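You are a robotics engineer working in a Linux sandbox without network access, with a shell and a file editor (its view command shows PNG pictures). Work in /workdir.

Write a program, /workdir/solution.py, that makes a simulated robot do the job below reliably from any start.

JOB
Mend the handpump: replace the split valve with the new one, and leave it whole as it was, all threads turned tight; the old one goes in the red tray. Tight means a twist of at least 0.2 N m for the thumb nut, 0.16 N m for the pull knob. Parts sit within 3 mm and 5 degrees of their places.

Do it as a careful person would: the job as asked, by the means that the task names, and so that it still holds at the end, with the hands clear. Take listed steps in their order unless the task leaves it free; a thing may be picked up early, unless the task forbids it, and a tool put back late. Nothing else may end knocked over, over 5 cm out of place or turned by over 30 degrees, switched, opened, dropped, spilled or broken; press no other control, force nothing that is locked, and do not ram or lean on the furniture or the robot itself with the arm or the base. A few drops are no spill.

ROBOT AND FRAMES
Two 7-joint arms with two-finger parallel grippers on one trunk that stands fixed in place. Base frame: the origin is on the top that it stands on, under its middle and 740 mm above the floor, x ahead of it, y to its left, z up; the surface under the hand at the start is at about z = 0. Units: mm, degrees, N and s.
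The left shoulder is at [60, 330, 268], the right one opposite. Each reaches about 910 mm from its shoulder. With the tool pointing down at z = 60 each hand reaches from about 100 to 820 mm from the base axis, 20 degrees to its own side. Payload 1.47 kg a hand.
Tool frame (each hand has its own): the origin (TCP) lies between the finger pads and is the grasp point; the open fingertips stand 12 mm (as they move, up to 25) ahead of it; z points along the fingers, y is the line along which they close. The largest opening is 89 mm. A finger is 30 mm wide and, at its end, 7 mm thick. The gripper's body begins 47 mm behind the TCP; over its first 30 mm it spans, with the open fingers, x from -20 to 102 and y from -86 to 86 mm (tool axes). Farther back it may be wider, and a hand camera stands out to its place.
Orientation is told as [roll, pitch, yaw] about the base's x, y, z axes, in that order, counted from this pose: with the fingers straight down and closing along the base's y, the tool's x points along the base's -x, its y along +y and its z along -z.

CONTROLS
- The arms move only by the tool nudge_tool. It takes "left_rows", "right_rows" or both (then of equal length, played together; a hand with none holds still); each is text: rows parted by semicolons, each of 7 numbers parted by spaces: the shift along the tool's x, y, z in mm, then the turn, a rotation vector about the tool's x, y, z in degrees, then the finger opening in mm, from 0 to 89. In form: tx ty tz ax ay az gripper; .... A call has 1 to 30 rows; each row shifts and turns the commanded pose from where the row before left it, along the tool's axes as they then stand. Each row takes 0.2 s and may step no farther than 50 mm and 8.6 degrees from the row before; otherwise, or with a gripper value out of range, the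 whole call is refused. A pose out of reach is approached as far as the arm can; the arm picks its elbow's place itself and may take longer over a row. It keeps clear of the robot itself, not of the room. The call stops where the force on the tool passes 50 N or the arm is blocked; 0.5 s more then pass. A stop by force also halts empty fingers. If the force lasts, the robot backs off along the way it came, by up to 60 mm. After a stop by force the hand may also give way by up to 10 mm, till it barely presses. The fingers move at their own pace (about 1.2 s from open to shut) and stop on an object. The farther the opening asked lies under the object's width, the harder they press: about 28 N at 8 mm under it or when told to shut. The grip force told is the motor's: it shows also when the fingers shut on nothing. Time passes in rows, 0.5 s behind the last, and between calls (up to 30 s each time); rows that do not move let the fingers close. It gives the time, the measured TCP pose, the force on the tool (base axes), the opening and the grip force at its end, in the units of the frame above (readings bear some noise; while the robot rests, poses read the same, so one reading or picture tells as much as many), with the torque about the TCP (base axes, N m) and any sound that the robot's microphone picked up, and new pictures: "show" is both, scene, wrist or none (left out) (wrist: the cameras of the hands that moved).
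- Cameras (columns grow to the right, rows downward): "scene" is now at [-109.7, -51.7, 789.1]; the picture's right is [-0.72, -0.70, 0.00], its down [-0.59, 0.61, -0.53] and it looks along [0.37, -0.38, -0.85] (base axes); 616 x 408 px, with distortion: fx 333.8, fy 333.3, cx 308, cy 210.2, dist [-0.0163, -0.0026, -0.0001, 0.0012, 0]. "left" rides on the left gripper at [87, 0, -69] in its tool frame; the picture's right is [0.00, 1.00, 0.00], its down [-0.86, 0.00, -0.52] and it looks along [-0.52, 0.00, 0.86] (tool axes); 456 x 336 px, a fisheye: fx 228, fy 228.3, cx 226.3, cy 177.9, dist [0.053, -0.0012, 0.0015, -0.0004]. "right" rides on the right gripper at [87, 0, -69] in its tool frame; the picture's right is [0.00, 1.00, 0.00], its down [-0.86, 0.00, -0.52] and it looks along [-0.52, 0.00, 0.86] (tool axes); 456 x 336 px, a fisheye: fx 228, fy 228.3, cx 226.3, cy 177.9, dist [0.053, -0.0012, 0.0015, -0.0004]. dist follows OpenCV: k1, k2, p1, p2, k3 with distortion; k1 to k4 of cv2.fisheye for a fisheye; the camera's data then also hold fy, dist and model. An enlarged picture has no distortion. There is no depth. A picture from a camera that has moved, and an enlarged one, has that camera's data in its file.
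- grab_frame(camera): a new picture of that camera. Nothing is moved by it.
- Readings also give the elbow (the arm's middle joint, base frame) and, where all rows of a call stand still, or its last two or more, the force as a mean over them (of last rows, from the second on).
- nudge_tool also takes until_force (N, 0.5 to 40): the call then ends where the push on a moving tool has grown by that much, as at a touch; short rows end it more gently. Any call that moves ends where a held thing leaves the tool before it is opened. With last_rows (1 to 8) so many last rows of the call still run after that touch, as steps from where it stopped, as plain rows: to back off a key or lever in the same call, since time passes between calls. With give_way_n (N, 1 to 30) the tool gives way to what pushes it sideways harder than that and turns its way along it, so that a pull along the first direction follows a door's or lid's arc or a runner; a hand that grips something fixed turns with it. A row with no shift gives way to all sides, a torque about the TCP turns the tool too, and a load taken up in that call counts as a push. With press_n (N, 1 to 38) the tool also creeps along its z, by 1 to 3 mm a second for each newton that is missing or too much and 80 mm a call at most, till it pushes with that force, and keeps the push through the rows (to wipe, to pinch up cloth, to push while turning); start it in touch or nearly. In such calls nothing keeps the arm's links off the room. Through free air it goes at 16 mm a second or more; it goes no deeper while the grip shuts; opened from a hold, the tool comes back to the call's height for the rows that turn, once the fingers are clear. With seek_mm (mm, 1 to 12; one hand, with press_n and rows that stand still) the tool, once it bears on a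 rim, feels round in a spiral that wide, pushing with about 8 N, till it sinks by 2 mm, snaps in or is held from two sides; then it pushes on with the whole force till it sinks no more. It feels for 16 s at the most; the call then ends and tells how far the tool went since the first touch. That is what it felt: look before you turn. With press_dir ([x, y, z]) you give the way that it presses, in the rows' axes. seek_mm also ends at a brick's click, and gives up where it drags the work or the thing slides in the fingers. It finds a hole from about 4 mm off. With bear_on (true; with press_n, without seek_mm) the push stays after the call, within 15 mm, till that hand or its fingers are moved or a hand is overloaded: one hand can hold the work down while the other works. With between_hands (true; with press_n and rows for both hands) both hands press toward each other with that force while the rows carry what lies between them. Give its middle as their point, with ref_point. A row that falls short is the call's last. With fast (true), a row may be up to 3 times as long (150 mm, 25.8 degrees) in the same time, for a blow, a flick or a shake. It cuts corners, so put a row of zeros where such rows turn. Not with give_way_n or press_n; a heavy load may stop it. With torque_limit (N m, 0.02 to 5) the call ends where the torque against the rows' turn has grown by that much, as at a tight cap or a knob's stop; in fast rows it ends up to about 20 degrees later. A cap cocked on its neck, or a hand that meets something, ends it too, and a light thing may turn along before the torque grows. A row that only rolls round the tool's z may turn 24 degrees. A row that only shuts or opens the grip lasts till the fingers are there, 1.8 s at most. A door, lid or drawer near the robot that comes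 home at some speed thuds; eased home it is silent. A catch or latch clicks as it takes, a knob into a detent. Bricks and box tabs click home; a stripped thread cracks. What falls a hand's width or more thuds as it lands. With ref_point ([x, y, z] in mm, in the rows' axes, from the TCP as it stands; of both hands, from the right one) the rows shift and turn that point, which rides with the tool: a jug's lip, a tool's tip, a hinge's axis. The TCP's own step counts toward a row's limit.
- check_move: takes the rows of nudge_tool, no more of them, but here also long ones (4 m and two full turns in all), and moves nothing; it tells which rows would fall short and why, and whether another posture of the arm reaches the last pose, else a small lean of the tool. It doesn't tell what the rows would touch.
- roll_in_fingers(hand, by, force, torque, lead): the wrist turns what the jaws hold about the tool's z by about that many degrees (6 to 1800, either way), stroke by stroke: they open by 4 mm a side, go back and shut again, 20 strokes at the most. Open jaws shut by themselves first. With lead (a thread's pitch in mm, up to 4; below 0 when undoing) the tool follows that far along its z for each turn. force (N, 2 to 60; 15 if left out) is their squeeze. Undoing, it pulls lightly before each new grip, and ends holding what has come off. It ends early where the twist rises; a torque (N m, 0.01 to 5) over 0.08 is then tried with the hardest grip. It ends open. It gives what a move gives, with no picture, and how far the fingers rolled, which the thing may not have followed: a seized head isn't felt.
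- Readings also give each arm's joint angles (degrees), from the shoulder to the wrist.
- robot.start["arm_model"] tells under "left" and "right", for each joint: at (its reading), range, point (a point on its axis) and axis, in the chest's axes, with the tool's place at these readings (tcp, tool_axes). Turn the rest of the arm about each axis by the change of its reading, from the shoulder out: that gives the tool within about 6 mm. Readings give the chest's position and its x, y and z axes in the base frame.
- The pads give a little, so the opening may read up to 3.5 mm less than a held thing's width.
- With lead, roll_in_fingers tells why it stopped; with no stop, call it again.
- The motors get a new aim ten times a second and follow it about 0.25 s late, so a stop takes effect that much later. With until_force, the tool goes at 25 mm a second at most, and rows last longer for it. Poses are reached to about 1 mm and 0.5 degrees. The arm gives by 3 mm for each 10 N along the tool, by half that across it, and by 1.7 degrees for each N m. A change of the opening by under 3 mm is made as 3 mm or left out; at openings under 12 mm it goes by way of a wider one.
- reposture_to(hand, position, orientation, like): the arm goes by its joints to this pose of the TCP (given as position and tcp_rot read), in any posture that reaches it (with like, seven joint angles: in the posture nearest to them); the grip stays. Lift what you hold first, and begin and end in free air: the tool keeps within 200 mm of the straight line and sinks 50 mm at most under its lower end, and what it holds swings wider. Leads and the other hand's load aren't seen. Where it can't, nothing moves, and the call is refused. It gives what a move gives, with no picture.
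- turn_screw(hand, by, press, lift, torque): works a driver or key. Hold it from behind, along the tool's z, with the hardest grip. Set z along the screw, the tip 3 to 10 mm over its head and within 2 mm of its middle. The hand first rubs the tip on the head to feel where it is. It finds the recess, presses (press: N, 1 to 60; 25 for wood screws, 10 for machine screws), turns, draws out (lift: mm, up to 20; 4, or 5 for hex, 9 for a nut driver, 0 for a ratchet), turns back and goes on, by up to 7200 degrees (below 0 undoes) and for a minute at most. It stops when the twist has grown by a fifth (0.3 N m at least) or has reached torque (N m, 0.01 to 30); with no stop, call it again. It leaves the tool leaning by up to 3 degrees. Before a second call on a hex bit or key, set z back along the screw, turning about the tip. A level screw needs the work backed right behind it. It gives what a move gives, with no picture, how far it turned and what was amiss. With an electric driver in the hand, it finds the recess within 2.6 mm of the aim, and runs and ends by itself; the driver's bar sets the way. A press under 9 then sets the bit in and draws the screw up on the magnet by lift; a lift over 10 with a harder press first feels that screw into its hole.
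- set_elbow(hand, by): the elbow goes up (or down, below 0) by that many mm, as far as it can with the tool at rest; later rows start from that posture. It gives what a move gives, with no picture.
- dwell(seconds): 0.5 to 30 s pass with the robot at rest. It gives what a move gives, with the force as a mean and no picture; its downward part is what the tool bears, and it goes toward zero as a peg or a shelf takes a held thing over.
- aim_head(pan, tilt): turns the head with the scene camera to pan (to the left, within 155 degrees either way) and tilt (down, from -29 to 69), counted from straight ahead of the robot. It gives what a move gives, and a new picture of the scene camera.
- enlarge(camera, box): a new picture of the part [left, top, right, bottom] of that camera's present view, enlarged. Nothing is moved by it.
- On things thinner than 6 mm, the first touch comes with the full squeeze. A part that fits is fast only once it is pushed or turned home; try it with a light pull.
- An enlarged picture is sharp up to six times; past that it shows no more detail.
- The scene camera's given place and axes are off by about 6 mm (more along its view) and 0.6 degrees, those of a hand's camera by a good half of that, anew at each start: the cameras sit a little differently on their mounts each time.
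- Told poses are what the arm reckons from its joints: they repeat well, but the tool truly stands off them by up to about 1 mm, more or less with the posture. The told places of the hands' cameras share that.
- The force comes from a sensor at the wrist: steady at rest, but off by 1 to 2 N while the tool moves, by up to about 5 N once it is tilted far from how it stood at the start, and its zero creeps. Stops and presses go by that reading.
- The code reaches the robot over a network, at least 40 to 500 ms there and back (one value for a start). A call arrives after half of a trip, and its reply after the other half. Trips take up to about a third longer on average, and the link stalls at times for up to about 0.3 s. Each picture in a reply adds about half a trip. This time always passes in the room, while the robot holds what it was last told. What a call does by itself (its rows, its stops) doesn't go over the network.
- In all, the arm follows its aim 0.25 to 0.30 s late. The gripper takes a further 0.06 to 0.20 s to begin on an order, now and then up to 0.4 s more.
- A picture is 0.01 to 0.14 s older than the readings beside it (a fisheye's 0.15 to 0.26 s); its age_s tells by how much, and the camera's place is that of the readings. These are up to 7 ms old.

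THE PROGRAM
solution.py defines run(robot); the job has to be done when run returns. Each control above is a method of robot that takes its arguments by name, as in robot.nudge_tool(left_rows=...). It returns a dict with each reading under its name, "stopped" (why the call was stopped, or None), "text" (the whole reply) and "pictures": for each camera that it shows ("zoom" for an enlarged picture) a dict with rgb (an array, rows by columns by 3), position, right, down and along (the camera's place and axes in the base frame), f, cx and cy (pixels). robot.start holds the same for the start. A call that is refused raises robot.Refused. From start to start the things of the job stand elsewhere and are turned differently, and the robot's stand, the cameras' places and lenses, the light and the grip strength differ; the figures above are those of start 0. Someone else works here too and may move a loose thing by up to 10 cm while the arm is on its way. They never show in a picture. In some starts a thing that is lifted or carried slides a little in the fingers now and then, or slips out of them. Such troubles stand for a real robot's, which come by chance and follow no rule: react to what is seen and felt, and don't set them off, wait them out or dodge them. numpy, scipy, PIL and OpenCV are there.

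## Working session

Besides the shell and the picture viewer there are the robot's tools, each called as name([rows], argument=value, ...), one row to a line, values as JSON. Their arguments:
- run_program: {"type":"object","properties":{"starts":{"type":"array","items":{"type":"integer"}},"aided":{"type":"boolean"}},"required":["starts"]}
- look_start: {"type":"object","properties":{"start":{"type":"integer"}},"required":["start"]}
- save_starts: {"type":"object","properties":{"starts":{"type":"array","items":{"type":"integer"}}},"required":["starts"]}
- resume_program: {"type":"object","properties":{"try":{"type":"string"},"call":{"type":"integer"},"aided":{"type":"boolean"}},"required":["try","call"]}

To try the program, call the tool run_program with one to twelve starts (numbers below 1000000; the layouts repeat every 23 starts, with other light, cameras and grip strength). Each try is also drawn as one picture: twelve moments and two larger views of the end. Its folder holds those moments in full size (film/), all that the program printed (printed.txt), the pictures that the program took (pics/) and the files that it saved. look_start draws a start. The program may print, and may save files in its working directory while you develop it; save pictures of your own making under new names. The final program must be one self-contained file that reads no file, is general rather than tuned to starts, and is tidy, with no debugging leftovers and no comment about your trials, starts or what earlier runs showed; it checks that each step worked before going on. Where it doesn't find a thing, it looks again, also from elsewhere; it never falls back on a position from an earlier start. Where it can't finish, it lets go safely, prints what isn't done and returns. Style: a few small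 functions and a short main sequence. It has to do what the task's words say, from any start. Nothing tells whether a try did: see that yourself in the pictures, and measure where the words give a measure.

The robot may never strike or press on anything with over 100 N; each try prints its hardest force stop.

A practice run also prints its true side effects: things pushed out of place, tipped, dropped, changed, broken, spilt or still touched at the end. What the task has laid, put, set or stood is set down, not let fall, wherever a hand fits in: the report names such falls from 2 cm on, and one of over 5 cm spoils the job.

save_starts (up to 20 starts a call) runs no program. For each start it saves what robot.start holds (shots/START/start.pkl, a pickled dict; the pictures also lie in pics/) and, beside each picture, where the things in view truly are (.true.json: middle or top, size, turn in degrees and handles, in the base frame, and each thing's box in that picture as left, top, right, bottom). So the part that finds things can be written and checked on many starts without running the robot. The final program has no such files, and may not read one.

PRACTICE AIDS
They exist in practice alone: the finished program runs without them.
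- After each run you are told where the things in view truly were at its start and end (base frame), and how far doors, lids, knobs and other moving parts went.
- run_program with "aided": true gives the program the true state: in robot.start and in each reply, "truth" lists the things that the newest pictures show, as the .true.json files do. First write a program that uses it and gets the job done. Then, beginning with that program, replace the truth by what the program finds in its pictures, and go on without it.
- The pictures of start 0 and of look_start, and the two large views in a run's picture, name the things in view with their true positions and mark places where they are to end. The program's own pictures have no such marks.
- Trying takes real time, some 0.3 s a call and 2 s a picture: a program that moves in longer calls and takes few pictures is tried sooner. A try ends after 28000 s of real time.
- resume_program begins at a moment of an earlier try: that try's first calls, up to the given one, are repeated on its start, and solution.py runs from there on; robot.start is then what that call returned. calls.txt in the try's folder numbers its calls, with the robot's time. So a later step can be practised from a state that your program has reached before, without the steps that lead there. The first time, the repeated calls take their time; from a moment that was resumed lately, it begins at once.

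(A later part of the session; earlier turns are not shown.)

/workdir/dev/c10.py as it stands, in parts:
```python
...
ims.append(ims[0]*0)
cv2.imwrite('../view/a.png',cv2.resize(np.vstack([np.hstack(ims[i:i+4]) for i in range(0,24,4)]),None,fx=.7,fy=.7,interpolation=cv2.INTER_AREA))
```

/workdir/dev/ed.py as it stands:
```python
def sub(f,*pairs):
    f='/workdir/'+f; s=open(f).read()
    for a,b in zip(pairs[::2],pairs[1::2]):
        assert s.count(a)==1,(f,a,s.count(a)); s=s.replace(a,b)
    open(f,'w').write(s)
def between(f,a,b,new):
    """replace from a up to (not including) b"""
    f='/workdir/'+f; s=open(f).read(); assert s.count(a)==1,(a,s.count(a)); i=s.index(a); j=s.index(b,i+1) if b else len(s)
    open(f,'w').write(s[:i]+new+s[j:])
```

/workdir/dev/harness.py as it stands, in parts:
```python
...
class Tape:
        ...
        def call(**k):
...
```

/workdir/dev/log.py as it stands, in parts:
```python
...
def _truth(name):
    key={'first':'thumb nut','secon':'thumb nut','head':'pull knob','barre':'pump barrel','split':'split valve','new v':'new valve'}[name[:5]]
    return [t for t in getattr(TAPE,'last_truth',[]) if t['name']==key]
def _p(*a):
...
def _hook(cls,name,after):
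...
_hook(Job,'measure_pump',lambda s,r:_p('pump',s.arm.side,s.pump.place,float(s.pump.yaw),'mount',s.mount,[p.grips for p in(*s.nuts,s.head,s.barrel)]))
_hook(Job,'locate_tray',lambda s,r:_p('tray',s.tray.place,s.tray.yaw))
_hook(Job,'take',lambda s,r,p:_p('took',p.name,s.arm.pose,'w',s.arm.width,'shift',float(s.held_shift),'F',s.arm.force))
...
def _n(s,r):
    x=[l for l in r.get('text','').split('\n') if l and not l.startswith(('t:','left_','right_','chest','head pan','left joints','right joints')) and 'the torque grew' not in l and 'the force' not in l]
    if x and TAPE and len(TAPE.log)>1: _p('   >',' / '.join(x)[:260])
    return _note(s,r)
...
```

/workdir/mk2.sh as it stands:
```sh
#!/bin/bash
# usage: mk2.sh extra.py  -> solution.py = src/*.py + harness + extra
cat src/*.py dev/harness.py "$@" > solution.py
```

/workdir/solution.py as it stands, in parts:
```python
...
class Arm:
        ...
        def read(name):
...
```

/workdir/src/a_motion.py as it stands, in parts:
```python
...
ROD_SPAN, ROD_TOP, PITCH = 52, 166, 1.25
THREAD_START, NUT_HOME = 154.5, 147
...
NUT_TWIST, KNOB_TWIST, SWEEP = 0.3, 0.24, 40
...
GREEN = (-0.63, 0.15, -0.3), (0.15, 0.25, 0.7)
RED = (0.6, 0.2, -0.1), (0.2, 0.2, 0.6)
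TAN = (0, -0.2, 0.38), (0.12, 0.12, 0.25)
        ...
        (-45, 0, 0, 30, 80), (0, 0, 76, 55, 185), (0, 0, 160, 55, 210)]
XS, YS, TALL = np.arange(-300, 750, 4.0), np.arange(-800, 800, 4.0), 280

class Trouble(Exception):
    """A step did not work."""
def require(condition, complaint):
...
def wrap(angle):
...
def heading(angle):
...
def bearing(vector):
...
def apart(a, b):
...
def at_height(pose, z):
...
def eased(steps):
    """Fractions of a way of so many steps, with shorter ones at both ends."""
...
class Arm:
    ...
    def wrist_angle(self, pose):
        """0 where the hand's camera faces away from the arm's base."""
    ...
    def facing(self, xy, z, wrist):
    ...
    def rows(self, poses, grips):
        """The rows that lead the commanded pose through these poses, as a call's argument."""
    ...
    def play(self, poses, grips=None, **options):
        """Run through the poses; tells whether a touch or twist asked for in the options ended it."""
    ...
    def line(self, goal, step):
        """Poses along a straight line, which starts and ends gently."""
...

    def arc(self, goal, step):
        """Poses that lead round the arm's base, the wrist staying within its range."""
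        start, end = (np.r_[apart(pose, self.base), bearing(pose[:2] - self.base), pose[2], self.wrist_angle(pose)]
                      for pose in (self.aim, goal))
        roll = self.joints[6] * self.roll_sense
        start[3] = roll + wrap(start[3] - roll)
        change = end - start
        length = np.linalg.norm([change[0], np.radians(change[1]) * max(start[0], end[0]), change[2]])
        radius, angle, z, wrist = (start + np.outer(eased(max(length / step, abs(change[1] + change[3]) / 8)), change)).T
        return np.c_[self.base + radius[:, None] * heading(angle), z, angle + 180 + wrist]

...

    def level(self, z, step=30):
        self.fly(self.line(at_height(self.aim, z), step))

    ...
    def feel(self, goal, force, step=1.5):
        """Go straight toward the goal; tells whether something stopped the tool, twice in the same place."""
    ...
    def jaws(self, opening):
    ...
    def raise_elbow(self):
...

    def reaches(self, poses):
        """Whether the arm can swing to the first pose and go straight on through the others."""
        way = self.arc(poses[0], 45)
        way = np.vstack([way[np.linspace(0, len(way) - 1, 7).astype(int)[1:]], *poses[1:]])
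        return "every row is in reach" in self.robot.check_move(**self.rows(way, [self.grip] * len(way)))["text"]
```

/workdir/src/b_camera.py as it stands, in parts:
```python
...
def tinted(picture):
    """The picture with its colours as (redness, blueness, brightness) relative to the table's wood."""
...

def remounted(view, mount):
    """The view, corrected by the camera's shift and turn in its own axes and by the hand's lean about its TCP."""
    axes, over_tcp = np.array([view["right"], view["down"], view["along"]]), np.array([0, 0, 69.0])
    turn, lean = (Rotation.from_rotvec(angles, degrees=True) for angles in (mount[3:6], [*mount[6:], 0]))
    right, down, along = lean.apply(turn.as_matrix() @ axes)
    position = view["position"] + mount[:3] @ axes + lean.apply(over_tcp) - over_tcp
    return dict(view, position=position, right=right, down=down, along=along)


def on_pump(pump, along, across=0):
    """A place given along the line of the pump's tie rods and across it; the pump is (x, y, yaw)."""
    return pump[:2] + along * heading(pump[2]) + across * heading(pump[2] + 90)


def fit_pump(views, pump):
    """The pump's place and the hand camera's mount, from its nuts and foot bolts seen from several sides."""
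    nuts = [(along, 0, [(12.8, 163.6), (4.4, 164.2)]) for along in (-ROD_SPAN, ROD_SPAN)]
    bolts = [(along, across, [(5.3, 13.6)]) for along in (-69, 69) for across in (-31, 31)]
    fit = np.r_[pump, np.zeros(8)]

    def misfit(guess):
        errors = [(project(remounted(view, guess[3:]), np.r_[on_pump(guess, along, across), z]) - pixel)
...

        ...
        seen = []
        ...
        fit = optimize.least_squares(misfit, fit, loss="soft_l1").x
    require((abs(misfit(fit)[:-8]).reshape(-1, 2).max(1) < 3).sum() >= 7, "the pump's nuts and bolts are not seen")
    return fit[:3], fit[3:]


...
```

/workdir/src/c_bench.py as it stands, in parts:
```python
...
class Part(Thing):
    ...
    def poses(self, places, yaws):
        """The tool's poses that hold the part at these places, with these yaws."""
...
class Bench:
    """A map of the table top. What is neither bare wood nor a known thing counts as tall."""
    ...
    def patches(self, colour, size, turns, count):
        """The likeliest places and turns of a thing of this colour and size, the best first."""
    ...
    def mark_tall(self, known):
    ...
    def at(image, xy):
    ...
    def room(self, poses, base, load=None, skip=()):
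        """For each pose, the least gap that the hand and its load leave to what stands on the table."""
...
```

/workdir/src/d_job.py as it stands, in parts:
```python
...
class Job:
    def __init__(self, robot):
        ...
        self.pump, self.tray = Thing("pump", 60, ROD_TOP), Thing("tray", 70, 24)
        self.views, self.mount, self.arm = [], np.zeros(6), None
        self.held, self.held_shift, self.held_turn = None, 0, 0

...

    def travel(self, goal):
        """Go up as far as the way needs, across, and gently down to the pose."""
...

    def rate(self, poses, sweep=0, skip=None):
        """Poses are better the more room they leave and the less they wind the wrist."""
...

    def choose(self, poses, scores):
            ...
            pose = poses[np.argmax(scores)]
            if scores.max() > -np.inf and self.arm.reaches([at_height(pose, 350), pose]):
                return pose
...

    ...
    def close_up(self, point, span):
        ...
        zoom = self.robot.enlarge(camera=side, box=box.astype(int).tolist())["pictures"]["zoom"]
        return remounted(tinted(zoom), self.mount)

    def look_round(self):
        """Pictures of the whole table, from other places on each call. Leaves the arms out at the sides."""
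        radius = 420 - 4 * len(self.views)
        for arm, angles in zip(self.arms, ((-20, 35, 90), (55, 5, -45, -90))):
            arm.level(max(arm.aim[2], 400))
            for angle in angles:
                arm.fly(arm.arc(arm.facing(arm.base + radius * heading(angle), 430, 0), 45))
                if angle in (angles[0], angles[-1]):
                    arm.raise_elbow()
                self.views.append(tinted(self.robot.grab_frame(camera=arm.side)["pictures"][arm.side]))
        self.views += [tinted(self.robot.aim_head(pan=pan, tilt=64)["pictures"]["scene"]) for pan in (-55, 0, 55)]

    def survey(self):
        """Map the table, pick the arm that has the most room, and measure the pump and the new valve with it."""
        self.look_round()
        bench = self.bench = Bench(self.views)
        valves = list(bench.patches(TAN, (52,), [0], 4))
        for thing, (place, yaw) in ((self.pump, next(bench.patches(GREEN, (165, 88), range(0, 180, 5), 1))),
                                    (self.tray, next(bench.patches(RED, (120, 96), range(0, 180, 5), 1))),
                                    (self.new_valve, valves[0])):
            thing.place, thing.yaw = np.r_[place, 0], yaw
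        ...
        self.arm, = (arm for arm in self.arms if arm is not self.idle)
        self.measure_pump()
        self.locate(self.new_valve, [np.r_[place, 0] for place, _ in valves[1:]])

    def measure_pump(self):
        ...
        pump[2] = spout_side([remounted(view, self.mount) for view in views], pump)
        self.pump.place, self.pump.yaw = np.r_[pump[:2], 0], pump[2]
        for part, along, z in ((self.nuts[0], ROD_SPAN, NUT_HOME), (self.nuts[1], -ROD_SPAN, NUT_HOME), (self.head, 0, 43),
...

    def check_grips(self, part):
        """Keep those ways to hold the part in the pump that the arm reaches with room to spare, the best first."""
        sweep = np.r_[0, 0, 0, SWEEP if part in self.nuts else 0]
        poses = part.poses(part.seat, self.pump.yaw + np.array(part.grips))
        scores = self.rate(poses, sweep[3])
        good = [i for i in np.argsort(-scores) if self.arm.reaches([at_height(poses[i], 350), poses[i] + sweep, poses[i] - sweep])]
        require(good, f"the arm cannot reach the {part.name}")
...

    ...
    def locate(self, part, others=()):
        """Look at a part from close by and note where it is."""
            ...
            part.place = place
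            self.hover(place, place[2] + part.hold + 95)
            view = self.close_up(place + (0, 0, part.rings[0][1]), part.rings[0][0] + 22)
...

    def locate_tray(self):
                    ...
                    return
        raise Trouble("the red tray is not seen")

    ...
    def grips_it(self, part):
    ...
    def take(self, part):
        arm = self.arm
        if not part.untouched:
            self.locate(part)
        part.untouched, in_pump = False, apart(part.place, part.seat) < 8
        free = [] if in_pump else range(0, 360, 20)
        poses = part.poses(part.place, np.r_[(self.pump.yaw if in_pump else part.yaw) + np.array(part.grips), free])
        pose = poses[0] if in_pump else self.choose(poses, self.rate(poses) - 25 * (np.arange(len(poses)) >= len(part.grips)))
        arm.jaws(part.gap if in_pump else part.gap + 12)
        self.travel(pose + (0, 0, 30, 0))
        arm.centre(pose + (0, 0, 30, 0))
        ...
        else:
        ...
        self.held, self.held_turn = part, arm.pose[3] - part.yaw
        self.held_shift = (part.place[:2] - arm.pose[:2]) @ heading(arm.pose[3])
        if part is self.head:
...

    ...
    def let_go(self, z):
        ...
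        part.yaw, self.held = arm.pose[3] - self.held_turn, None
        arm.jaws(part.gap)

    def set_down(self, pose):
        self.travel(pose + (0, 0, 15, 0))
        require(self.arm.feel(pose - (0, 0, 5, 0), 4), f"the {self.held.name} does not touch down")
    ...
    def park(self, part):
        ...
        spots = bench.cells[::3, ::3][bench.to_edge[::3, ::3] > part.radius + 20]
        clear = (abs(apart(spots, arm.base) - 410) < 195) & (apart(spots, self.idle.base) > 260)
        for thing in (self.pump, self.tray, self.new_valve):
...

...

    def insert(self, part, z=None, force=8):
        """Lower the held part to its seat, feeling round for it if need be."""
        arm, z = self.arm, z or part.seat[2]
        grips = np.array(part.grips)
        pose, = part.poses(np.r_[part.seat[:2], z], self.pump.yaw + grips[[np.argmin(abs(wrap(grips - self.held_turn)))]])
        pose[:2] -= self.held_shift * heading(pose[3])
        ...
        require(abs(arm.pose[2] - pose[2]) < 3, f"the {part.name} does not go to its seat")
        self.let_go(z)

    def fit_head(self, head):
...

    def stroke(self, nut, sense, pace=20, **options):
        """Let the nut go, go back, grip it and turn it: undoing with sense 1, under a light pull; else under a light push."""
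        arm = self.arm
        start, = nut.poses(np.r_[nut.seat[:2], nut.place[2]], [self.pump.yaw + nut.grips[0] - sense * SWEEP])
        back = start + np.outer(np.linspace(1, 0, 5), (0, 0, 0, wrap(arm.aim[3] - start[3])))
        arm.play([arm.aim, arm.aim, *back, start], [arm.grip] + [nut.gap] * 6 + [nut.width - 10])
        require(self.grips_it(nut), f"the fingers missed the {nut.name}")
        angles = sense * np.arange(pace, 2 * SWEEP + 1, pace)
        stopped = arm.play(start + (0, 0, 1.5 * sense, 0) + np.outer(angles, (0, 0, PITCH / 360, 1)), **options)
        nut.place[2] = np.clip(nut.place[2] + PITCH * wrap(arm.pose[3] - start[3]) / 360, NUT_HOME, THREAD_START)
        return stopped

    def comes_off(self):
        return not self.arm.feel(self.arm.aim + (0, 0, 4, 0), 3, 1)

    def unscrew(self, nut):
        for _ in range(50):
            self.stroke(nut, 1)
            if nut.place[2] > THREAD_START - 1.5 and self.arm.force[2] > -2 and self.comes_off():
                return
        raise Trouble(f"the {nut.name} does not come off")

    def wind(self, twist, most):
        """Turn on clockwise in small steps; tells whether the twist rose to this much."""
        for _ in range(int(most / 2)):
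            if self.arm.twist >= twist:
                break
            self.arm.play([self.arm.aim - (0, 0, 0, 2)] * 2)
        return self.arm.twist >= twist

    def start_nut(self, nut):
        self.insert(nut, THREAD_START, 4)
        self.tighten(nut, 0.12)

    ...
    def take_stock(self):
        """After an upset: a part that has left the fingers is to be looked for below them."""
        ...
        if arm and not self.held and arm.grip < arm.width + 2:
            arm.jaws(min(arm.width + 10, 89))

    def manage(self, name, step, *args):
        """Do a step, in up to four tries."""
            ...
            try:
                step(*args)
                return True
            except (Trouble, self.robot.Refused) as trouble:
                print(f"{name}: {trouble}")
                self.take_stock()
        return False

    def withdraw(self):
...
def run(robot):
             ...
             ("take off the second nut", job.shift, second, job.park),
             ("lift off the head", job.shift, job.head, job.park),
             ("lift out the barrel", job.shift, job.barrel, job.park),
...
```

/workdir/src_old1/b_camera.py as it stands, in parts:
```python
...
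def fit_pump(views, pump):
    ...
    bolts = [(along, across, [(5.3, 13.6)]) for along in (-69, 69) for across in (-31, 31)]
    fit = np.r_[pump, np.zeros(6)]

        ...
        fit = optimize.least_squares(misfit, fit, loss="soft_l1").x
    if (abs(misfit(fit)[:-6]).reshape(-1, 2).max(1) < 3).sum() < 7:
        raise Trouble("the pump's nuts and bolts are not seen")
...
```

```bash
cd /workdir; python3 - <<'E'
import sys; sys.path.insert(0,'dev')
from ed import *
between('src/b_camera.py','def remounted','def on_pump','''def remounted(view, mount, bias=0):
    """The view with its camera shifted and turned, in its own axes, by the six numbers of the mount."""
    axes = np.array([view["right"], view["down"], view["along"]])
    right, down, along = Rotation.from_rotvec(mount[3:], degrees=True).as_matrix() @ axes
    return dict(view, position=view["position"] + mount[:3] @ axes + bias, right=right, down=down, along=along)


''')
sub('src/b_camera.py','np.r_[pump, np.zeros(8)]','np.r_[pump, np.zeros(6)]','misfit(fit)[:-8]','misfit(fit)[:-6]')
between('src/a_motion.py','    def arc(','    def level(','''    def arc(self, stops, step):
        """Poses that lead round the arm's base through the stops, the wrist staying within its range."""
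        polar = np.array([[apart(pose, self.base), bearing(pose[:2] - self.base), pose[2], self.wrist_angle(pose)]
                          for pose in (self.aim, *stops)])
        roll = self.joints[6] * self.roll_sense
        polar[0, 3] = roll + wrap(polar[0, 3] - roll)
        legs = []
        for start, change in zip(polar, np.diff(polar, axis=0)):
            length = np.linalg.norm([change[0], np.radians(change[1]) * (start[0] + max(change[0], 0)), change[2]])
            legs.append(start + np.outer(eased(max(length / step, abs(change[1] + change[3]) / 8)), change))
        radius, angle, z, wrist = np.vstack(legs).T
        return np.c_[self.base + radius[:, None] * heading(angle), z, angle + 180 + wrist]

    def fly(self, poses):
        """Run through free air, where the readings tell how far the commanded pose has drifted."""
        self.play(poses)
        self.aim[:3] += 0.5 * (self.pose[:3] - self.aim[:3])
        self.aim[3] += 0.5 * wrap(self.pose[3] - self.aim[3])
        self.aim_lean = 0.5 * self.lean

    def swing_out(self, radius, angle):
        self.fly(self.arc([self.facing(self.base + radius * heading(angle), 430, 0)], 45))

''')
between('src/a_motion.py','    def reaches(',None,'''    def reaches(self, poses):
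        return "every row is in reach" in self.robot.check_move(**self.rows(poses, [self.grip] * len(poses)))["text"]
''')
sub('src/a_motion.py','''XS, YS, TALL''','''GIVE = np.array([0.15, 0.15, 0.3])  # mm by which the arm gives for each newton
XS, YS, TALL''')
between('src/d_job.py','    def travel(','    def rate(','''    def route(self, goal, *beyond):
        """A level way to over the goal, as low as leaves room: straight round, or turning the hand out in front."""
        arm = self.arm
        front = [arm.facing(arm.base + (330, 0), arm.aim[2], arm.wrist_angle(pose)) for pose in (arm.aim, goal)]
        for stops in ([], front):
            way = np.vstack([arm.aim, arm.arc([*stops, at_height(goal, arm.aim[2])], 35)])
            for z in np.arange(max(arm.aim[2], goal[2]), 490, 10):
                way[:, 2] = z
                if self.bench.room(way, arm.base, self.held).min() > 14:
                    break
            if arm.reaches([*way[:-1:len(way) // 25 + 1], way[-1], goal, *beyond]):
                return way
        return None

    def travel(self, goal):
        """Go up as far as the way needs, across, and gently down to the pose."""
        arm, way = self.arm, self.route(goal)
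        require(way is not None, "the arm finds no way there")
        arm.fly([*arm.line(way[0], 30), *way[1:]])
        if abs(arm.joints[2]) > 25:
            arm.raise_elbow()
        require(way[0, 2] < goal[2] + 1 or not arm.feel(goal, 6, 10), "something is in the hand's way")

''')
sub('src/d_job.py','self.arm.reaches([at_height(pose, 350), pose]):','self.route(pose) is not None:',
 'self.arm.reaches([at_height(poses[i], 350), poses[i] + sweep, poses[i] - sweep])]','self.route(poses[i], poses[i] + sweep, poses[i] - sweep) is not None]',
 "return remounted(tinted(zoom), self.mount)","return remounted(tinted(zoom), self.mount, self.bias)",
 "self.views, self.mount, self.arm = [], np.zeros(6), None","self.views, self.mount, self.bias, self.arm = [], np.zeros(6), np.zeros(3), None",
 "self.insert(nut, THREAD_START, 4)","self.insert(nut, 4)",
 "def insert(self, part, z=None, force=8):","def insert(self, part, force=8):",
 "arm, z = self.arm, z or part.seat[2]\n        grips = np.array(part.grips)","arm, grips = self.arm, np.array(part.grips)",
 "part.poses(np.r_[part.seat[:2], z], self","part.poses(part.seat, self",
 "        self.let_go(z)\n","        self.let_go(part.seat[2])\n",
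 "        arm.jaws(part.gap)\n\n    def set_down","        arm.jaws(part.gap)\n        arm.level(z + part.height + 40, 15)\n\n    def set_down",
 '''        if not part.untouched:
            self.locate(part)
''','''        arm.jaws(part.gap + 12)
        if not part.untouched:
            self.locate(part)
''',
 "        arm.jaws(part.gap if in_pump else part.gap + 12)\n","        if in_pump:\n            arm.jaws(part.gap)\n",
 "place[2] + part.hold + 95","place[2] + part.hold + 70",
 "clear = (abs(apart(spots, arm.base) - 410) < 195) & (apart(spots, self.idle.base) > 260)",
 "clear = (abs(apart(spots, arm.base) - 410) < 195) & (apart(spots, self.idle.base) > 260) & (spots[:, 0] > 80)\n        clear &= apart(spots, (0, 0)) > part.radius + 150",
 "        arm.jaws(min(arm.width + 10, 89))\n","        arm.jaws(min(arm.width + 10, 89))\n            arm.level(arm.aim[2] + 50, 10)\n",
 '''                step(*args)
                return True''','''                self.take_stock()
                step(*args)
                return True''',
 '''{trouble}")
                self.take_stock()
''','''{trouble}")
''')
between('src/d_job.py','    def look_round(','    def survey(','''    def look_round(self):
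        """Pictures of the whole table, from other places on each call. The left arm's shoulder needs room to swing out."""
        radius = 420 - 3 * len(self.views)
        for arm, angles in zip(self.arms, ((-50, -20), (55, 20, -15, -50, -90))):
            arm.level(max(arm.aim[2], 400))
            for angle in angles:
                arm.swing_out(radius, angle)
                if angle in (angles[0], angles[-1]):
                    arm.raise_elbow()
                self.views.append(tinted(self.robot.grab_frame(camera=arm.side)["pictures"][arm.side]))
        self.views += [tinted(self.robot.aim_head(pan=pan, tilt=64)["pictures"]["scene"]) for pan in (55, -55, 0)]

    def rest(self, arm):
        """Swing an arm out to its side, as far as its shoulder, which bulges to its right, stays clear."""
        angles = np.linspace(bearing(arm.pose[:2] - arm.base), 90 * np.sign(arm.base[1]), 12)
        clear = self.bench.at(self.bench.to_tall, arm.base + 100 * heading(angles - 90)) > 75
        arm.swing_out(360, angles[max(np.argmin(np.r_[clear, False]) - 1, 0)])
        arm.raise_elbow()

''')
sub('src/d_job.py',"        self.measure_pump()\n","        self.rest(self.idle)\n        self.measure_pump()\n")
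between('src/d_job.py','        self.pump.place, self.pump.yaw = np.r_[pump[:2], 0], pump[2]','    def check_grips(','''        self.set_seats(pump)
        for part in (*self.nuts, self.head, self.barrel, self.old_valve, self.new_valve):
            self.check_grips(part)
        for part in (*self.nuts, self.head, self.barrel, self.old_valve):
            part.place = np.r_[part.seat[:2], NUT_HOME if part in self.nuts else part.seat[2]]
            part.yaw, part.untouched = pump[2], True
            self.bench.things.append(part)

    def set_seats(self, pump):
        self.pump.place, self.pump.yaw = np.r_[pump[:2], 0], pump[2]
        for part, along, z in ((self.nuts[0], ROD_SPAN, THREAD_START), (self.nuts[1], -ROD_SPAN, THREAD_START),
                               (self.head, 0, 43), (self.barrel, 0, 28), (self.old_valve, 0, 24), (self.new_valve, 0, 24)):
            part.seat = np.r_[on_pump(pump, along), z]

    def trust_feel(self):
        """The fingers have felt where the rods stand; that corrects the pump's place and what the camera sees."""
        first, second = (nut.seat[:2] for nut in self.nuts)
        self.bias[:2] += (first + second) / 2 - self.pump.place[:2]
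        self.set_seats(np.r_[(first + second) / 2, bearing(first - second)])

''')
between('src/d_job.py','    def stroke(','    def wind(','''    def stroke(self, nut, sense, pace=20, **options):
        """Let the nut go, go back, grip it and turn it: undoing with sense 1, under a light pull; else under a light push."""
        arm = self.arm
        start, = nut.poses(np.r_[nut.seat[:2], nut.place[2]], [self.pump.yaw + nut.grips[0] - sense * SWEEP])
        back = start + np.outer(np.linspace(1, 0, 5), (0, 0, 0, wrap(arm.aim[3] - start[3])))
        arm.play([arm.aim, arm.aim, *back, start], [arm.grip] + [nut.gap] * 6 + [nut.width - 10])
        self.feel_rod(nut)
        angles = sense * np.arange(pace, 2 * SWEEP + 1, pace)
        stopped = arm.play(start + (0, 0, 1.5 * sense, 0) + np.outer(angles, (0, 0, PITCH / 360, 1)), **options)
        self.feel_rod(nut)
        if not stopped:
            arm.aim[:3] += 0.3 * (arm.pose[:3] - GIVE * arm.force - arm.aim[:3])
        nut.place[2] = np.clip(nut.place[2] + PITCH * wrap(arm.pose[3] - start[3]) / 360, NUT_HOME, THREAD_START)
        return stopped

    def feel_rod(self, nut):
        """Jaws that are shut on a nut have its rod midway between them."""
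        require(self.grips_it(nut), f"the fingers missed the {nut.name}")
        across = heading(self.arm.pose[3] + 90)
        nut.seat[:2] += 0.3 * across * (across @ (self.arm.pose[:2] - nut.seat[:2]))
        nut.place[:2] = nut.seat[:2]

    def unscrew(self, nut):
        for _ in range(50):
            self.stroke(nut, 1)
            loose = nut.place[2] > THREAD_START - 1.5 and self.arm.force[2] > -2
            if loose and not self.arm.feel(self.arm.aim + (0, 0, 5, 0), 5, 1):
                return
        raise Trouble(f"the {nut.name} does not come off")

''')
sub('src/d_job.py','''             ("lift off the head"''','''             ("note where the rods were felt", job.trust_feel),
             ("lift off the head"''',
 "poses = part.poses(part.place, np.r_[","poses = part.poses(part.seat if in_pump and part not in self.nuts else part.place, np.r_[",
 "self.held_shift = (part.place[:2] - arm.pose[:2]) @ heading(arm.pose[3])","self.held_shift = (pose[:2] - arm.pose[:2]) @ heading(arm.pose[3])")
sub('dev/log.py',"_hook(Job,'locate_tray'","_hook(Job,'measure_pump',lambda s,r:s.robot.aim_head(pan=float(bearing(s.pump.place[:2]+(110,0))),tilt=62))\n_hook(Job,'trust_feel',lambda s,r:_p('felt',s.pump.place,float(s.pump.yaw),s.bias))\n_hook(Job,'rest',lambda s,r,a:_p('rest',a.side,a.pose))\n_hook(Job,'locate_tray'",
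 "and 'the force' not in l]","and 'the force on the tool changed' not in l and not l.endswith('can: row 1')]")
E
cat > dev/c12.py <<'E'
from data import *
globals().update(ns)
ims=[]
for s in range(23):
    V,T=survey(s)
    W=[tinted(v) for v in V[:3] if v['kind']=='left']+[tinted(v) for v in V[3:4]+V[6:13]]
    b=Bench(W)
    P,Tr,N=[np.array(T[k]['centre'][:2]) for k in('pull knob','red tray','new valve')]
    b.mark_tall([(P,110),(Tr,90),(N,45),((60,330),100),((60,-330),100),((0,0),100)])
    angles=np.linspace(-20,90,12); clear=b.at(b.to_tall,np.array([60,330])+100*heading(angles-90))
    print(s,[round(float(apart(p,N))) for p,_ in b.patches(TAN,(52,),[0],3)],round(apart(next(b.patches(GREEN,(165,88),range(0,180,5),1))[0],P)),round(apart(next(b.patches(RED,(120,96),range(0,180,5),1))[0],Tr)),np.round(clear).astype(int))
    C=b.colours
    im=np.clip(np.exp(np.dstack([C[...,1]-.4,0*C[...,0],C[...,0]+.35])+C[...,2:])*90,0,255); im[~b.bare]=im[~b.bare]*.8+(60,0,0); im[~b.top]*=.3; im[b.to_tall==0]=(0,255,0)
    ims.append(cv2.putText(np.ascontiguousarray(im[::-1,::-1]).astype(np.uint8),str(s),(3,14),0,.5,(255,255,255)))
ims.append(ims[0]*0)
cv2.imwrite('../view/a.png',cv2.resize(np.vstack([np.hstack(ims[i:i+4]) for i in range(0,24,4)]),None,fx=.7,fy=.7,interpolation=cv2.INTER_AREA))
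E
cd dev; python3 c12.py
```

```text
0 [2, 213, 813] 3 3 [23  6  4  4 14 25 23 23 26 34 40 51]
1 [7, 955, 424] 6 4 [ 79  91 102 113 130 144 143 147 156 170 182 183]
2 [2, 868, 586] 2 1 [143 158 167 178 190 195 199 201 184 167 149 131]
3 [3, 1006, 589] 4 7 [128 139 150 161 178 195 199 201 198 191 189 178]
4 [2, 866, 808] 1 3 [ 75  82  93 105 122 122 119 121 129 142 154 174]
5 [5, 1093, 204] 5 5 [73 62 57 45 34 28 26 28 34 49 64 84]
6 [4, 859, 508] 2 2 [131 147 158 170 181 188 193 197 198 191 187 177]
7 [5, 838, 1006] 5 7 [79 62 51 43 34 28 26 27 38 51 64 84]
8 [2, 77, 956] 1 1 [ 90  99 110 122 113 108 108 113 124 139 153 173]
9 [2, 863, 1013] 4 5 [74 57 45 34 26 23 23 23 29 40 50 68]
10 [5, 82, 753] 2 4 [ 88  93  80  68  57  51  50  57  72  88 104 124]
11 [1, 758, 849] 3 1 [ 93 105 116 128 146 163 178 194 199 192 190 174]
12 [2, 933, 424] 0 1 [139 154 164 175 187 193 196 184 170 155 138 120]
13 [3, 711, 930] 4 5 [134 150 161 173 164 148 134 117  97  82  65  51]
14 [4, 1010, 871] 3 1 [ 77  91 102 113 130 147 133 116  96  82  65  51]
15 [2, 183, 299] 3 7 [152 165 173 182 192 198 201 201 198 191 189 179]
16 [2, 787, 940] 4 3 [ 76  88  99 111 130 146 145 150 161 175 188 179]
17 [1, 529, 593] 2 4 [234 244 255 266 283 300 314 331 351 365 382 396]
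18 [1, 773, 1030] 1 2 [215 204 192 181 164 147 133 116  96  82  65  51]
19 [3, 538, 877] 4 1 [142 157 167 178 190 195 199 201 198 191 187 177]
20 [5, 547, 491] 7 5 [131 147 158 170 164 148 134 117  97  82  65  51]
21 [6, 692, 679] 3 3 [139 154 164 175 187 193 197 188 170 154 136 119]
22 [3, 632, 574] 1 5 [139 154 164 175 161 145 131 114  94  79  62  48]
```

View /workdir/view/a.png

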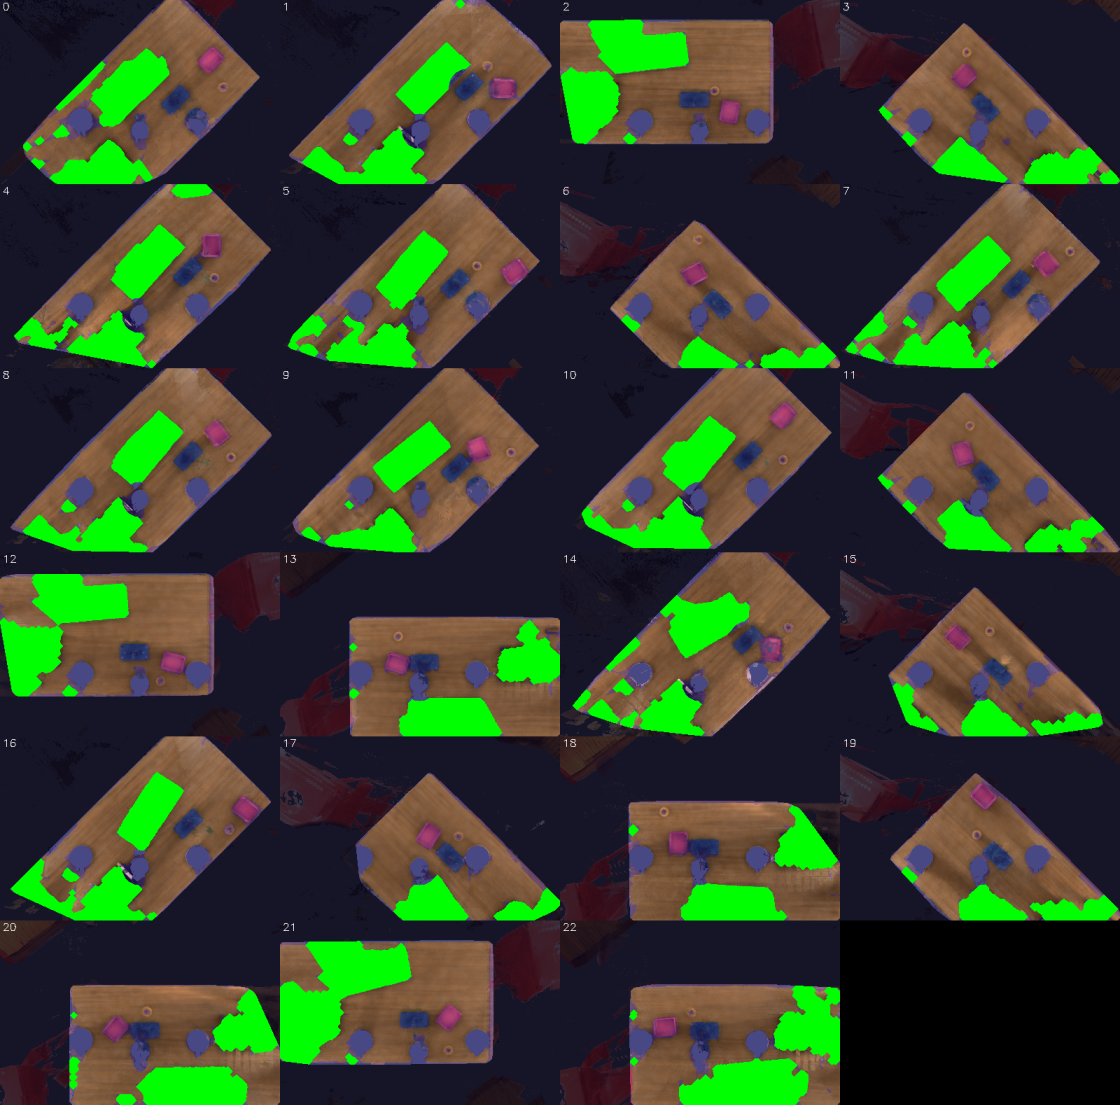

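```bash
cd /workdir; ./mk2.sh dev/log.py; python3 -m pyflakes solution.py 2>/dev/null | head; python3 -c "import ast;ast.parse(open('solution.py').read())"
```

```text
(no output)
```

run_program(starts=[2,0,13,6], aided=true)

```text
start 2: the program ran to its end; ended at 1353 s after 645 calls; force stops 0; side effects: none; picture: runs/027_start2/film.png
truly, at the start (base frame, mm): new valve middle [230.0, -87.0, 10.0], turned 90.0 degrees; pump barrel middle [180.0, 30.0, 62.0], turned -90.0 degrees; spout head middle [158.0, 30.0, 111.0], turned -90.0 degrees; red gasket middle [180.0, 30.0, 136.0], turned -90.0 degrees; guide plate middle [180.0, 30.0, 151.0], turned -90.0 degrees; thumb nut middle [180.0, 82.0, 155.0], turned -90.0 degrees; thumb nut middle [180.0, -22.0, 155.0], turned -90.0 degrees; pull knob middle [180.0, 30.0, 197.0], turned -90.0 degrees; red tray top [111.0, -170.0, 4.0], turned -10.0 degrees; leaflet middle [445.0, 280.0, 133.0], turned -83.0 degrees
truly, at the end (base frame, mm): new valve middle [180.0, 30.0, 34.0], turned -109.0 degrees; pump barrel middle [180.0, 29.0, 62.0], turned -91.0 degrees; spout head middle [158.0, 30.0, 112.0], turned -90.0 degrees; red gasket middle [180.0, 29.0, 137.0], turned -90.0 degrees; guide plate middle [180.0, 31.0, 153.0], turned -90.0 degrees; thumb nut middle [180.0, 82.0, 153.0], turned -130.0 degrees; thumb nut middle [180.0, -22.0, 162.0], turned 90.0 degrees; pull knob middle [180.0, 33.0, 197.0], turned -90.0 degrees; split valve middle [131.0, -163.0, 14.0], turned -87.0 degrees; red tray top [111.0, -170.0, 4.0], turned -10.0 degrees; end wall middle [128.0, 651.0, 53.0], turned -90.0 degrees; feeder tub middle [6.0, 620.0, 47.0], turned 0.0 degrees; yellow front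 wall middle [192.0, 697.0, 53.0], turned -180.0 degrees; white long wall middle [192.0, 739.0, 53.0], turned -180.0 degrees; entrance gate middle [2.0, 760.0, 32.0], turned -90.0 degrees; queen excluder middle [108.0, 528.0, 54.0], turned 0.0 degrees
put back the barrel: the fingers missed the barrel
The pump is mended.
sim 1352 real 1696 calls 646

start 0: the program ran to its end; ended at 1777 s after 804 calls; force stops 0; side effects: none; picture: runs/027_start0/film.png
truly, at the start (base frame, mm): new valve middle [251.0, -476.0, 10.0], turned -101.0 degrees; pump barrel middle [177.0, -205.0, 62.0], turned -45.0 degrees; spout head middle [161.0, -220.0, 111.0], turned -45.0 degrees; red gasket middle [177.0, -205.0, 136.0], turned -45.0 degrees; guide plate middle [177.0, -205.0, 151.0], turned -45.0 degrees; thumb nut middle [140.0, -168.0, 155.0], turned -45.0 degrees; thumb nut middle [214.0, -242.0, 155.0], turned -45.0 degrees; pull knob middle [177.0, -205.0, 197.0], turned -45.0 degrees; red tray top [403.0, -403.0, 4.0], turned -45.0 degrees; red tray middle [403.0, -403.0, 12.0], turned -45.0 degrees; leaflet middle [224.0, 45.0, 133.0], turned -41.0 degrees
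truly, at the end (base frame, mm): new valve middle [177.0, -206.0, 34.0], turned -12.0 degrees; pump barrel middle [178.0, -206.0, 62.0], turned -45.0 degrees; spout head middle [162.0, -221.0, 111.0], turned -45.0 degrees; red gasket middle [179.0, -207.0, 137.0], turned -45.0 degrees; guide plate middle [176.0, -205.0, 153.0], turned -45.0 degrees; thumb nut middle [140.0, -168.0, 153.0], turned -165.0 degrees; thumb nut middle [214.0, -242.0, 162.0], turned -136.0 degrees; pull knob middle [175.0, -203.0, 197.0], turned -45.0 degrees; split valve middle [402.0, -402.0, 14.0], turned -167.0 degrees; red tray top [403.0, -403.0, 4.0], turned -45.0 degrees; leaflet middle [224.0, 45.0, 133.0], turned -41.0 degrees
take off the first nut: the first thumb nut has slipped out
put in the new valve: the new valve does not go to its seat
put back the head: the head catches on the rods
The pump is mended.
sim 1776 real 2480 calls 805

start 13: the program ran to its end; ended at 1513 s after 760 calls; force stops 1, the hardest at 60 N; side effects: none; picture: runs/027_start13/film.png
truly, at the start (base frame, mm): new valve middle [269.0, 119.0, 10.0], turned 121.0 degrees; pump barrel middle [120.0, -30.0, 62.0], turned 90.0 degrees; spout head middle [142.0, -30.0, 111.0], turned 90.0 degrees; red gasket middle [120.0, -30.0, 136.0], turned 90.0 degrees; guide plate middle [120.0, -30.0, 151.0], turned 90.0 degrees; thumb nut middle [120.0, -82.0, 155.0], turned 90.0 degrees; thumb nut middle [120.0, 22.0, 155.0], turned 90.0 degrees; pull knob middle [120.0, -30.0, 197.0], turned 90.0 degrees; red tray top [113.0, 123.0, 4.0], turned 72.0 degrees
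truly, at the end (base frame, mm): pump barrel middle [120.0, -29.0, 62.0], turned 90.0 degrees; pump plunger middle [121.0, -30.0, 115.0], turned 90.0 degrees; spout head middle [142.0, -29.0, 111.0], turned 90.0 degrees; red gasket middle [120.0, -27.0, 137.0], turned 90.0 degrees; guide plate middle [121.0, -31.0, 153.0], turned 90.0 degrees; thumb nut middle [120.0, -82.0, 153.0], turned 37.0 degrees; thumb nut middle [120.0, 22.0, 162.0], turned -91.0 degrees; pull knob middle [121.0, -33.0, 197.0], turned 90.0 degrees; split valve middle [115.0, 123.0, 14.0], turned 107.0 degrees; red tray top [113.0, 123.0, 4.0], turned 72.0 degrees; end wall middle [44.0, -651.0, 53.0], turned 90.0 degrees; comb frame middle [80.0, -582.0, 60.0], turned 90.0 degrees; yellow front wall middle [108.0, -697.0, 53.0], turned 0.0 degrees; white long wall middle [108.0, -739.0, 53.0], turned 0.0 degrees; comb frame middle [80.0, -546.0, 60.0], turned 90.0 degrees; end wall middle [172.0, -651.0, 53.0], turned 90.0 degrees
find the pump, the new valve and the tray: the arm was stopped: stopped in row 4 (left hand): the force on the tool passed its limit at 60 N (the readings are from after the stop) (hand on the other arm); the commanded pose is now the measured one
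find the pump, the new valve and the tray: the arm cannot reach the place
The pump is mended.
sim 1513 real 2034 calls 761

start 6: the program ran to its end; ended at 477 s after 247 calls; force stops 0; side effects: lift knob is still touched; picture: runs/027_start6/film.png
truly, at the start (base frame, mm): new valve middle [434.0, 7.0, 10.0], turned 126.0 degrees; pump barrel middle [64.0, -106.0, 62.0], turned 45.0 degrees; pump plunger middle [64.0, -106.0, 115.0], turned 45.0 degrees; spout head middle [79.0, -121.0, 111.0], turned 45.0 degrees; red gasket middle [64.0, -106.0, 136.0], turned 45.0 degrees; guide plate middle [64.0, -106.0, 151.0], turned 45.0 degrees; thumb nut middle [27.0, -143.0, 155.0], turned 45.0 degrees; thumb nut middle [100.0, -69.0, 155.0], turned 45.0 degrees; pull knob middle [64.0, -106.0, 197.0], turned 45.0 degrees; red tray top [238.0, 29.0, 4.0], turned 118.0 degrees
truly, at the end (base frame, mm): new valve middle [434.0, 7.0, 10.0], turned 126.0 degrees; pump barrel middle [64.0, -106.0, 62.0], turned 45.0 degrees; pump plunger middle [63.0, -105.0, 258.0], turned 45.0 degrees; spout head middle [79.0, -121.0, 207.0], turned 45.0 degrees; red gasket middle [64.0, -105.0, 232.0], turned 45.0 degrees; guide plate middle [64.0, -105.0, 247.0], turned 45.0 degrees; thumb nut middle [301.0, -128.0, 8.0], turned 55.0 degrees; thumb nut middle [228.0, -188.0, 8.0], turned 22.0 degrees; pull knob middle [64.0, -106.0, 339.0], turned 45.0 degrees; split valve middle [64.0, -106.0, 34.0], turned 45.0 degrees; red tray top [238.0, 29.0, 4.0], turned 118.0 degrees; red tray middle [238.0, 29.0, 12.0], turned 118.0 degrees
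lift off the head: there is no room for the head
lift off the head: there is no room for the head
lift off the head: there is no room for the head
lift off the head: there is no room for the head
let go and clear the hand: there is no room for the head
let go and clear the hand: there is no room for the head
let go and clear the hand: there is no room for the head
let go and clear the hand: there is no room for the head
Not done: lift off the head; lift out the barrel; put the split valve in the tray; put in the new valve; put back the barrel; put back the head; run down the second nut; run down the first nut; tighten the second nut; tighten the first nut; try the second nut again
sim 477 real 547 calls 248
```

```bash
cd /workdir/runs; grep -v "stroke\|travel" 027_start2/log.txt | cut -c1-170 | sed -n '1,200p' | cut -c1-150; grep "stroke -1" 027_start2/log.txt | awk '{print $2,$5,$7,$(NF-4),$(NF-3),$(NF-2),$(NF-1),$NF}' | tr '\n' ';' | sed 's/ w / /g'
```

```text
  45.4 #25 rest left [ 60.  689.6 428.1 -89.9]
  75.0 #61 pump right [179.3  30.7   0. ] 270.2 mount [-1.5 -0.6  2.1 -0.  -0.2 -0.1] [[0], [0], [-90, 90], [-33, 33, -147]]
  96.3 #68    rings 3 12 [229.3 -85.8] [-2.2 -0.6] 0.79
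  96.3 #68 locate new valve [229.3 -85.8   0. ] err [-0.66  1.24] yaw 106 90.0 tilt 0
 248.1 #130   feel 191.1 5 True 185.4 F [-3.1  0.5  0.2]
 262.4 #136   feel 191.5 5 True 185.5 F [-3.2  0.4 -0.1]
 274.8 #141   feel 192.4 5 False 191.4 F [-3.1  4.  -2.2]
 276.8 #142 took first thumb nut [181.4 -21.9 207.8 -49.7] w 25.2 shift -0.38 F [ 0.2  0.6 -0.6]
 296.7 #148   feel 26.0 4 True 31.6 F [0.2 0.7 0.1]
 296.7 #148 let go first thumb nut [ 336.9  -68.4   31.6 -149.8] dz 0.6 w 25.2 F [0.2 0.7 0.1] phi -13
 467.7 #217   feel 192.6 5 False 192.8 F [-0.5  0.1 -0.8]
 469.7 #218 took second thumb nut [180.5  82.3 207.9 -49.8] w 25.2 shift -0.58 F [-0.3  0.  -1. ]
 489.8 #224   feel 26.0 4 True 32.4 F [-0.5  0.2 -0.1]
 489.8 #224 let go second thumb nut [ 420.1  -44.3   32.4 -150. ] dz 1.4 w 25.2 F [-0.5  0.2 -0.1] phi -8
 496.6 #228 felt [179.8  30.4   0. ] -89.9 [ 0.46 -0.35  0.  ]
 518.2 #240   bears -0.15
 527.4 #243   bears 9.0
 527.4 #243 took head [ 179.8   30.3  349.9 -180. ] w 39.2 shift 0.19 F [-0.1  0.3 -9. ]
 544.3 #249   feel 160.0 4 True 165.8 F [-0.2  0.3 -8.9]
 544.3 #249 let go head [ 372.1 -211.6  165.8 -179.9] dz 0.8 w 39.2 F [-0.2  0.3 -8.9] phi -21
 575.5 #265 took barrel [ 180.1   30.4  119.1 -122.9] w 52.0 shift -0.26 F [-0.2  0.1 -3. ]
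 595.0 #271   feel 71.0 4 True 76.2 F [-0.1  0.1 -2.6]
 595.0 #271 let go barrel [ 504.1  -43.7   76.2 -149.9] dz 0.2 w 52.0 F [-0.1  0.1 -2.6] phi -3
 630.0 #287 took split valve [ 180.    30.4   74.6 -122.9] w 16.0 shift 0.16 F [ 0.   0.1 -1.4]
 635.0 #291 tray [ 109.8 -168.3    0. ] 170
 652.0 #297   feel 34.0 4 True 38.6 F [ 0.2  0.3 -0.8]
 652.0 #297 let go split valve [ 131.1 -162.6   38.6 -119.8] dz -0.4 w 16.0 F [ 0.2  0.3 -0.8] phi -7
 670.3 #309    rings 3 12 [229.9 -86. ] [ 0.56 -0.24] 0.78
 670.3 #309 locate new valve [229.9 -86.    0. ] err [-0.1  1. ] yaw 109 90.0 tilt 0
 689.7 #320 took new valve [230.  -85.7  50.1 142.1] w 16.0 shift -0.14 F [ 0.  -0.1 -1.5]
 712.8 #328   feel 54.0 8 True 59.2 F [-0.2 -0.1  0.1]
 712.8 #328 let go new valve [180.5  30.8  59.2 -56.9] dz 0.2 w 16.0 F [-0.2 -0.1  0.1] phi 52
 734.5 #340    rings 2 12 [504.4 -43.4] [0.11 0.13] 0.91
 734.5 #340 locate barrel [504.4 -43.4   0. ] err [-0.57  0.56] yaw -117 -117.0 tilt 0
 746.4 #348 !! take the fingers missed the barrel
 754.8 #357    rings 2 12 [493.7 -51.7] [-10.7  -8.3] 0.08
 759.9 #363    rings 2 150 [591.3 -77.1] [ 86.9 -33.7] 0.93
 773.2 #370    rings 2 12 [591.4 -77.5] [ 0.12 -0.33] 0.91
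 773.2 #370 locate barrel [591.4 -77.5   0. ] err [-0.55  0.52] yaw -117 -119.0 tilt 0
 785.8 #378 took barrel [ 591.3  -77.5   92.1 -150. ] w 52.0 shift -0.1 F [ 0.   0.1 -3.2]
 813.9 #387   feel 99.0 8 True 104.4 F [ 0.  -0.1 -2.7]
 813.9 #387 let go barrel [ 179.8   30.2  104.4 -123.1] dz 0.4 w 52.0 F [ 0.  -0.1 -2.7] phi -15
 827.2 #397    rings 3 12 [ 376.  -210.5] [4.1 1.1] 0.43
 827.2 #397 locate head [ 376.  -210.5    0. ] err [0.02 0.54] yaw -90 -90.0 tilt 0
 842.5 #407   bears 0.09
 845.9 #409   bears 8.7
 845.9 #409 took head [ 375.4 -210.4  184.7 -179.9] w 39.2 shift -0.22 F [ 0.1 -0.  -8.7]
 853.3 #415    rings 1 9 [185.   82.1] [5.7 0.2] 0.54
 853.3 #415    rings 1 9 [183.5 -22.7] [ 3.7 -0.6] 0.67
 856.1 #419    rings 1 9 [178.1  81. ] [ 4.  -1.4] 0.54
 856.1 #419    rings 1 9 [178.9 -22.5] [ 4.6 -0.9] 0.65
 857.8 #422    rings 1 9 [179.9  81.7] [ 3.7 -1.7] 0.52
 857.8 #422    rings 1 9 [179.5 -21.5] [ 3.4 -0.9] 0.66
 862.6 #428    rings 1 9 [181.3  83.3] [ 4.5 -0.1] 0.54
 862.6 #428    rings 1 9 [181.7 -21.5] [ 4.3 -0.9] 0.66
 865.8 #430   bears 9.0
 871.8 #431   feel 310.0 3 False 310.9 F [ 0.  -0.1 -8.7]
 873.2 #432   bears 8.7
 879.2 #433   feel 275.0 3 False 274.7 F [ 0.1 -0.3 -8.6]
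 880.6 #434   bears 8.7
 886.5 #436   feel 249.5 4 True 254.8 F [-0.1 -0.3 -8.7]
 903.9 #444  wind (0.24, 60) True 0.29 169.7
 905.0 #445 let go head [175.2  31.1 210.8 172.2] dz 2.8 w 39.2 F [ 4.7 -0.1  0.1] phi -80
 927.2 #456    rings 2 12 [419.5 -45.3] [-1.14 -1.26] 0.76
 927.2 #456 locate second thumb nut [419.5 -45.3   0. ] err [-0.54  0.73] yaw 170 -157.0 tilt 0
 943.4 #466 took second thumb nut [419.4 -45.1  45.7 170.3] w 24.8 shift -0.19 F [ 0.   0.1 -1.3]
 963.2 #475   feel 180.5 4 True 185.0 F [-0.1  0.6 -0.4]
 963.2 #475 let go second thumb nut [179.7  81.8 185.  -90.2] dz -0.5 w 24.8 F [-0.1  0.6 -0.4] phi 16
1169.1 #547  wind (0.12, 8) False 0.07 -72.4
1181.5 #553  wind (0.12, 8) False 0.11 -91.4
1187.5 #556  wind (0.12, 8) True 0.12 -57.2
1206.5 #566    rings 2 12 [336.5 -68.7] [-0.71 -0.48] 0.72
1206.5 #566 locate first thumb nut [336.5 -68.7   0. ] err [0.52 0.31] yaw 170 -159.0 tilt 0
1221.8 #575 took first thumb nut [336.6 -69.2  46.5 170.4] w 24.5 shift -0.08 F [-0.5 -0.5 -0.9]
1237.8 #581   feel 180.5 4 True 185.4 F [-0.7 -0.7 -0.1]
1237.8 #581 let go first thumb nut [180.3 -21.2 185.4 -89.6] dz -0.1 w 23.5 F [-0.7 -0.7 -0.1] phi 22
1250.3 #589  wind (0.12, 8) False 0.08 -77.0
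1256.1 #592  wind (0.12, 8) True 0.13 -57.6
1279.5 #605  wind (0.3, 8) True 0.32 -62.2
1303.4 #618  wind (0.3, 8) False 0.0 -103.8
1313.1 #624  wind (0.3, 8) False 0.02 -109.8
1320.8 #628  wind (0.3, 8) True 0.3 -116.1
1341.5 #639  wind (0.3, 8) True 0.3 -63.9
#479 154.2 -40 2.2] T 0.01 25.2;#481 153.9 -40 3.7] T 0.03 25.2;#483 153.7 -40 3.7] T 0.02 24.8;#485 153.4 -40 3.7] T 0.02 23.5;#487 153.1 -40 3.9] T 0.01 24.8;#489 152.8 -40 3.7] T 0.02 25.2;#491 152.6 -40 4.2] T 0.02 25.2;#493 152.3 -40 3.4] T 0.02 23.5;#495 152.0 -40 4.1] T 0.02 24.8;#497 151.7 -40 4.3] T 0.01 25.2;#499 151.4 -40 4.2] T 0.02 25.2;#501 151.2 -40 2.1] T 0.02 23.5;#503 150.9 -40 4.1] T 0.01 24.8;#505 150.6 -40 4.5] T 0.02 25.2;#507 150.3 -40 4.5] T 0.01 25.2;#509 150.1 -40 4.7] T 0.01 23.5;#511 149.8 -40 4.7] T 0.01 24.8;#513 149.5 -40 2.9] T 0.01 25.2;#515 149.2 -40 2.6] T 0.01 25.2;#517 148.9 -40 3.4] T 0.0 23.5;#519 148.7 -40 4.5] T -0.02 24.8;#521 148.4 -40 4.1] T 0.02 25.2;#523 148.1 -40 4.4] T 0.02 25.2;#525 147.8 -40 4.5] T 0.01 23.5;#527 147.6 -40 3.2] T 0.02 24.8;#529 147.3 -40 1.8] T 0.02 25.2;#531 147.0 -40 4.6] T 0.02 25.2;#533 147.0 -40 2.5] T 0.02 23.5;#535 147.0 -40 2.5] T 0.03 24.8;#537 147.0 -40 4.3] T 0.03 25.2;#539 147.0 -40 1.5] T 0.04 25.2;#541 147.0 -40 2.2] T 0.04 23.5;#543 147.0 25 T 0.0 24.5 STOP;#549 147.0 6 T -0.09 23.5 STOP;#555 147.0 34 T -0.03 23.5 STOP;#585 154.4 21 T -0.11 23.5 STOP;#591 154.4 35 T 0.05 23.5 STOP;#602 147.0 33 T -0.06 23.5 STOP;#614 154.3 -7 T -0.21 23.5 STOP;#620 154.1 -13 T -0.18 23.5 STOP;#626 153.9 -23 T 0.0 23.5 STOP;#638 147.0 27 T -0.04 23.5 STOP;
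```

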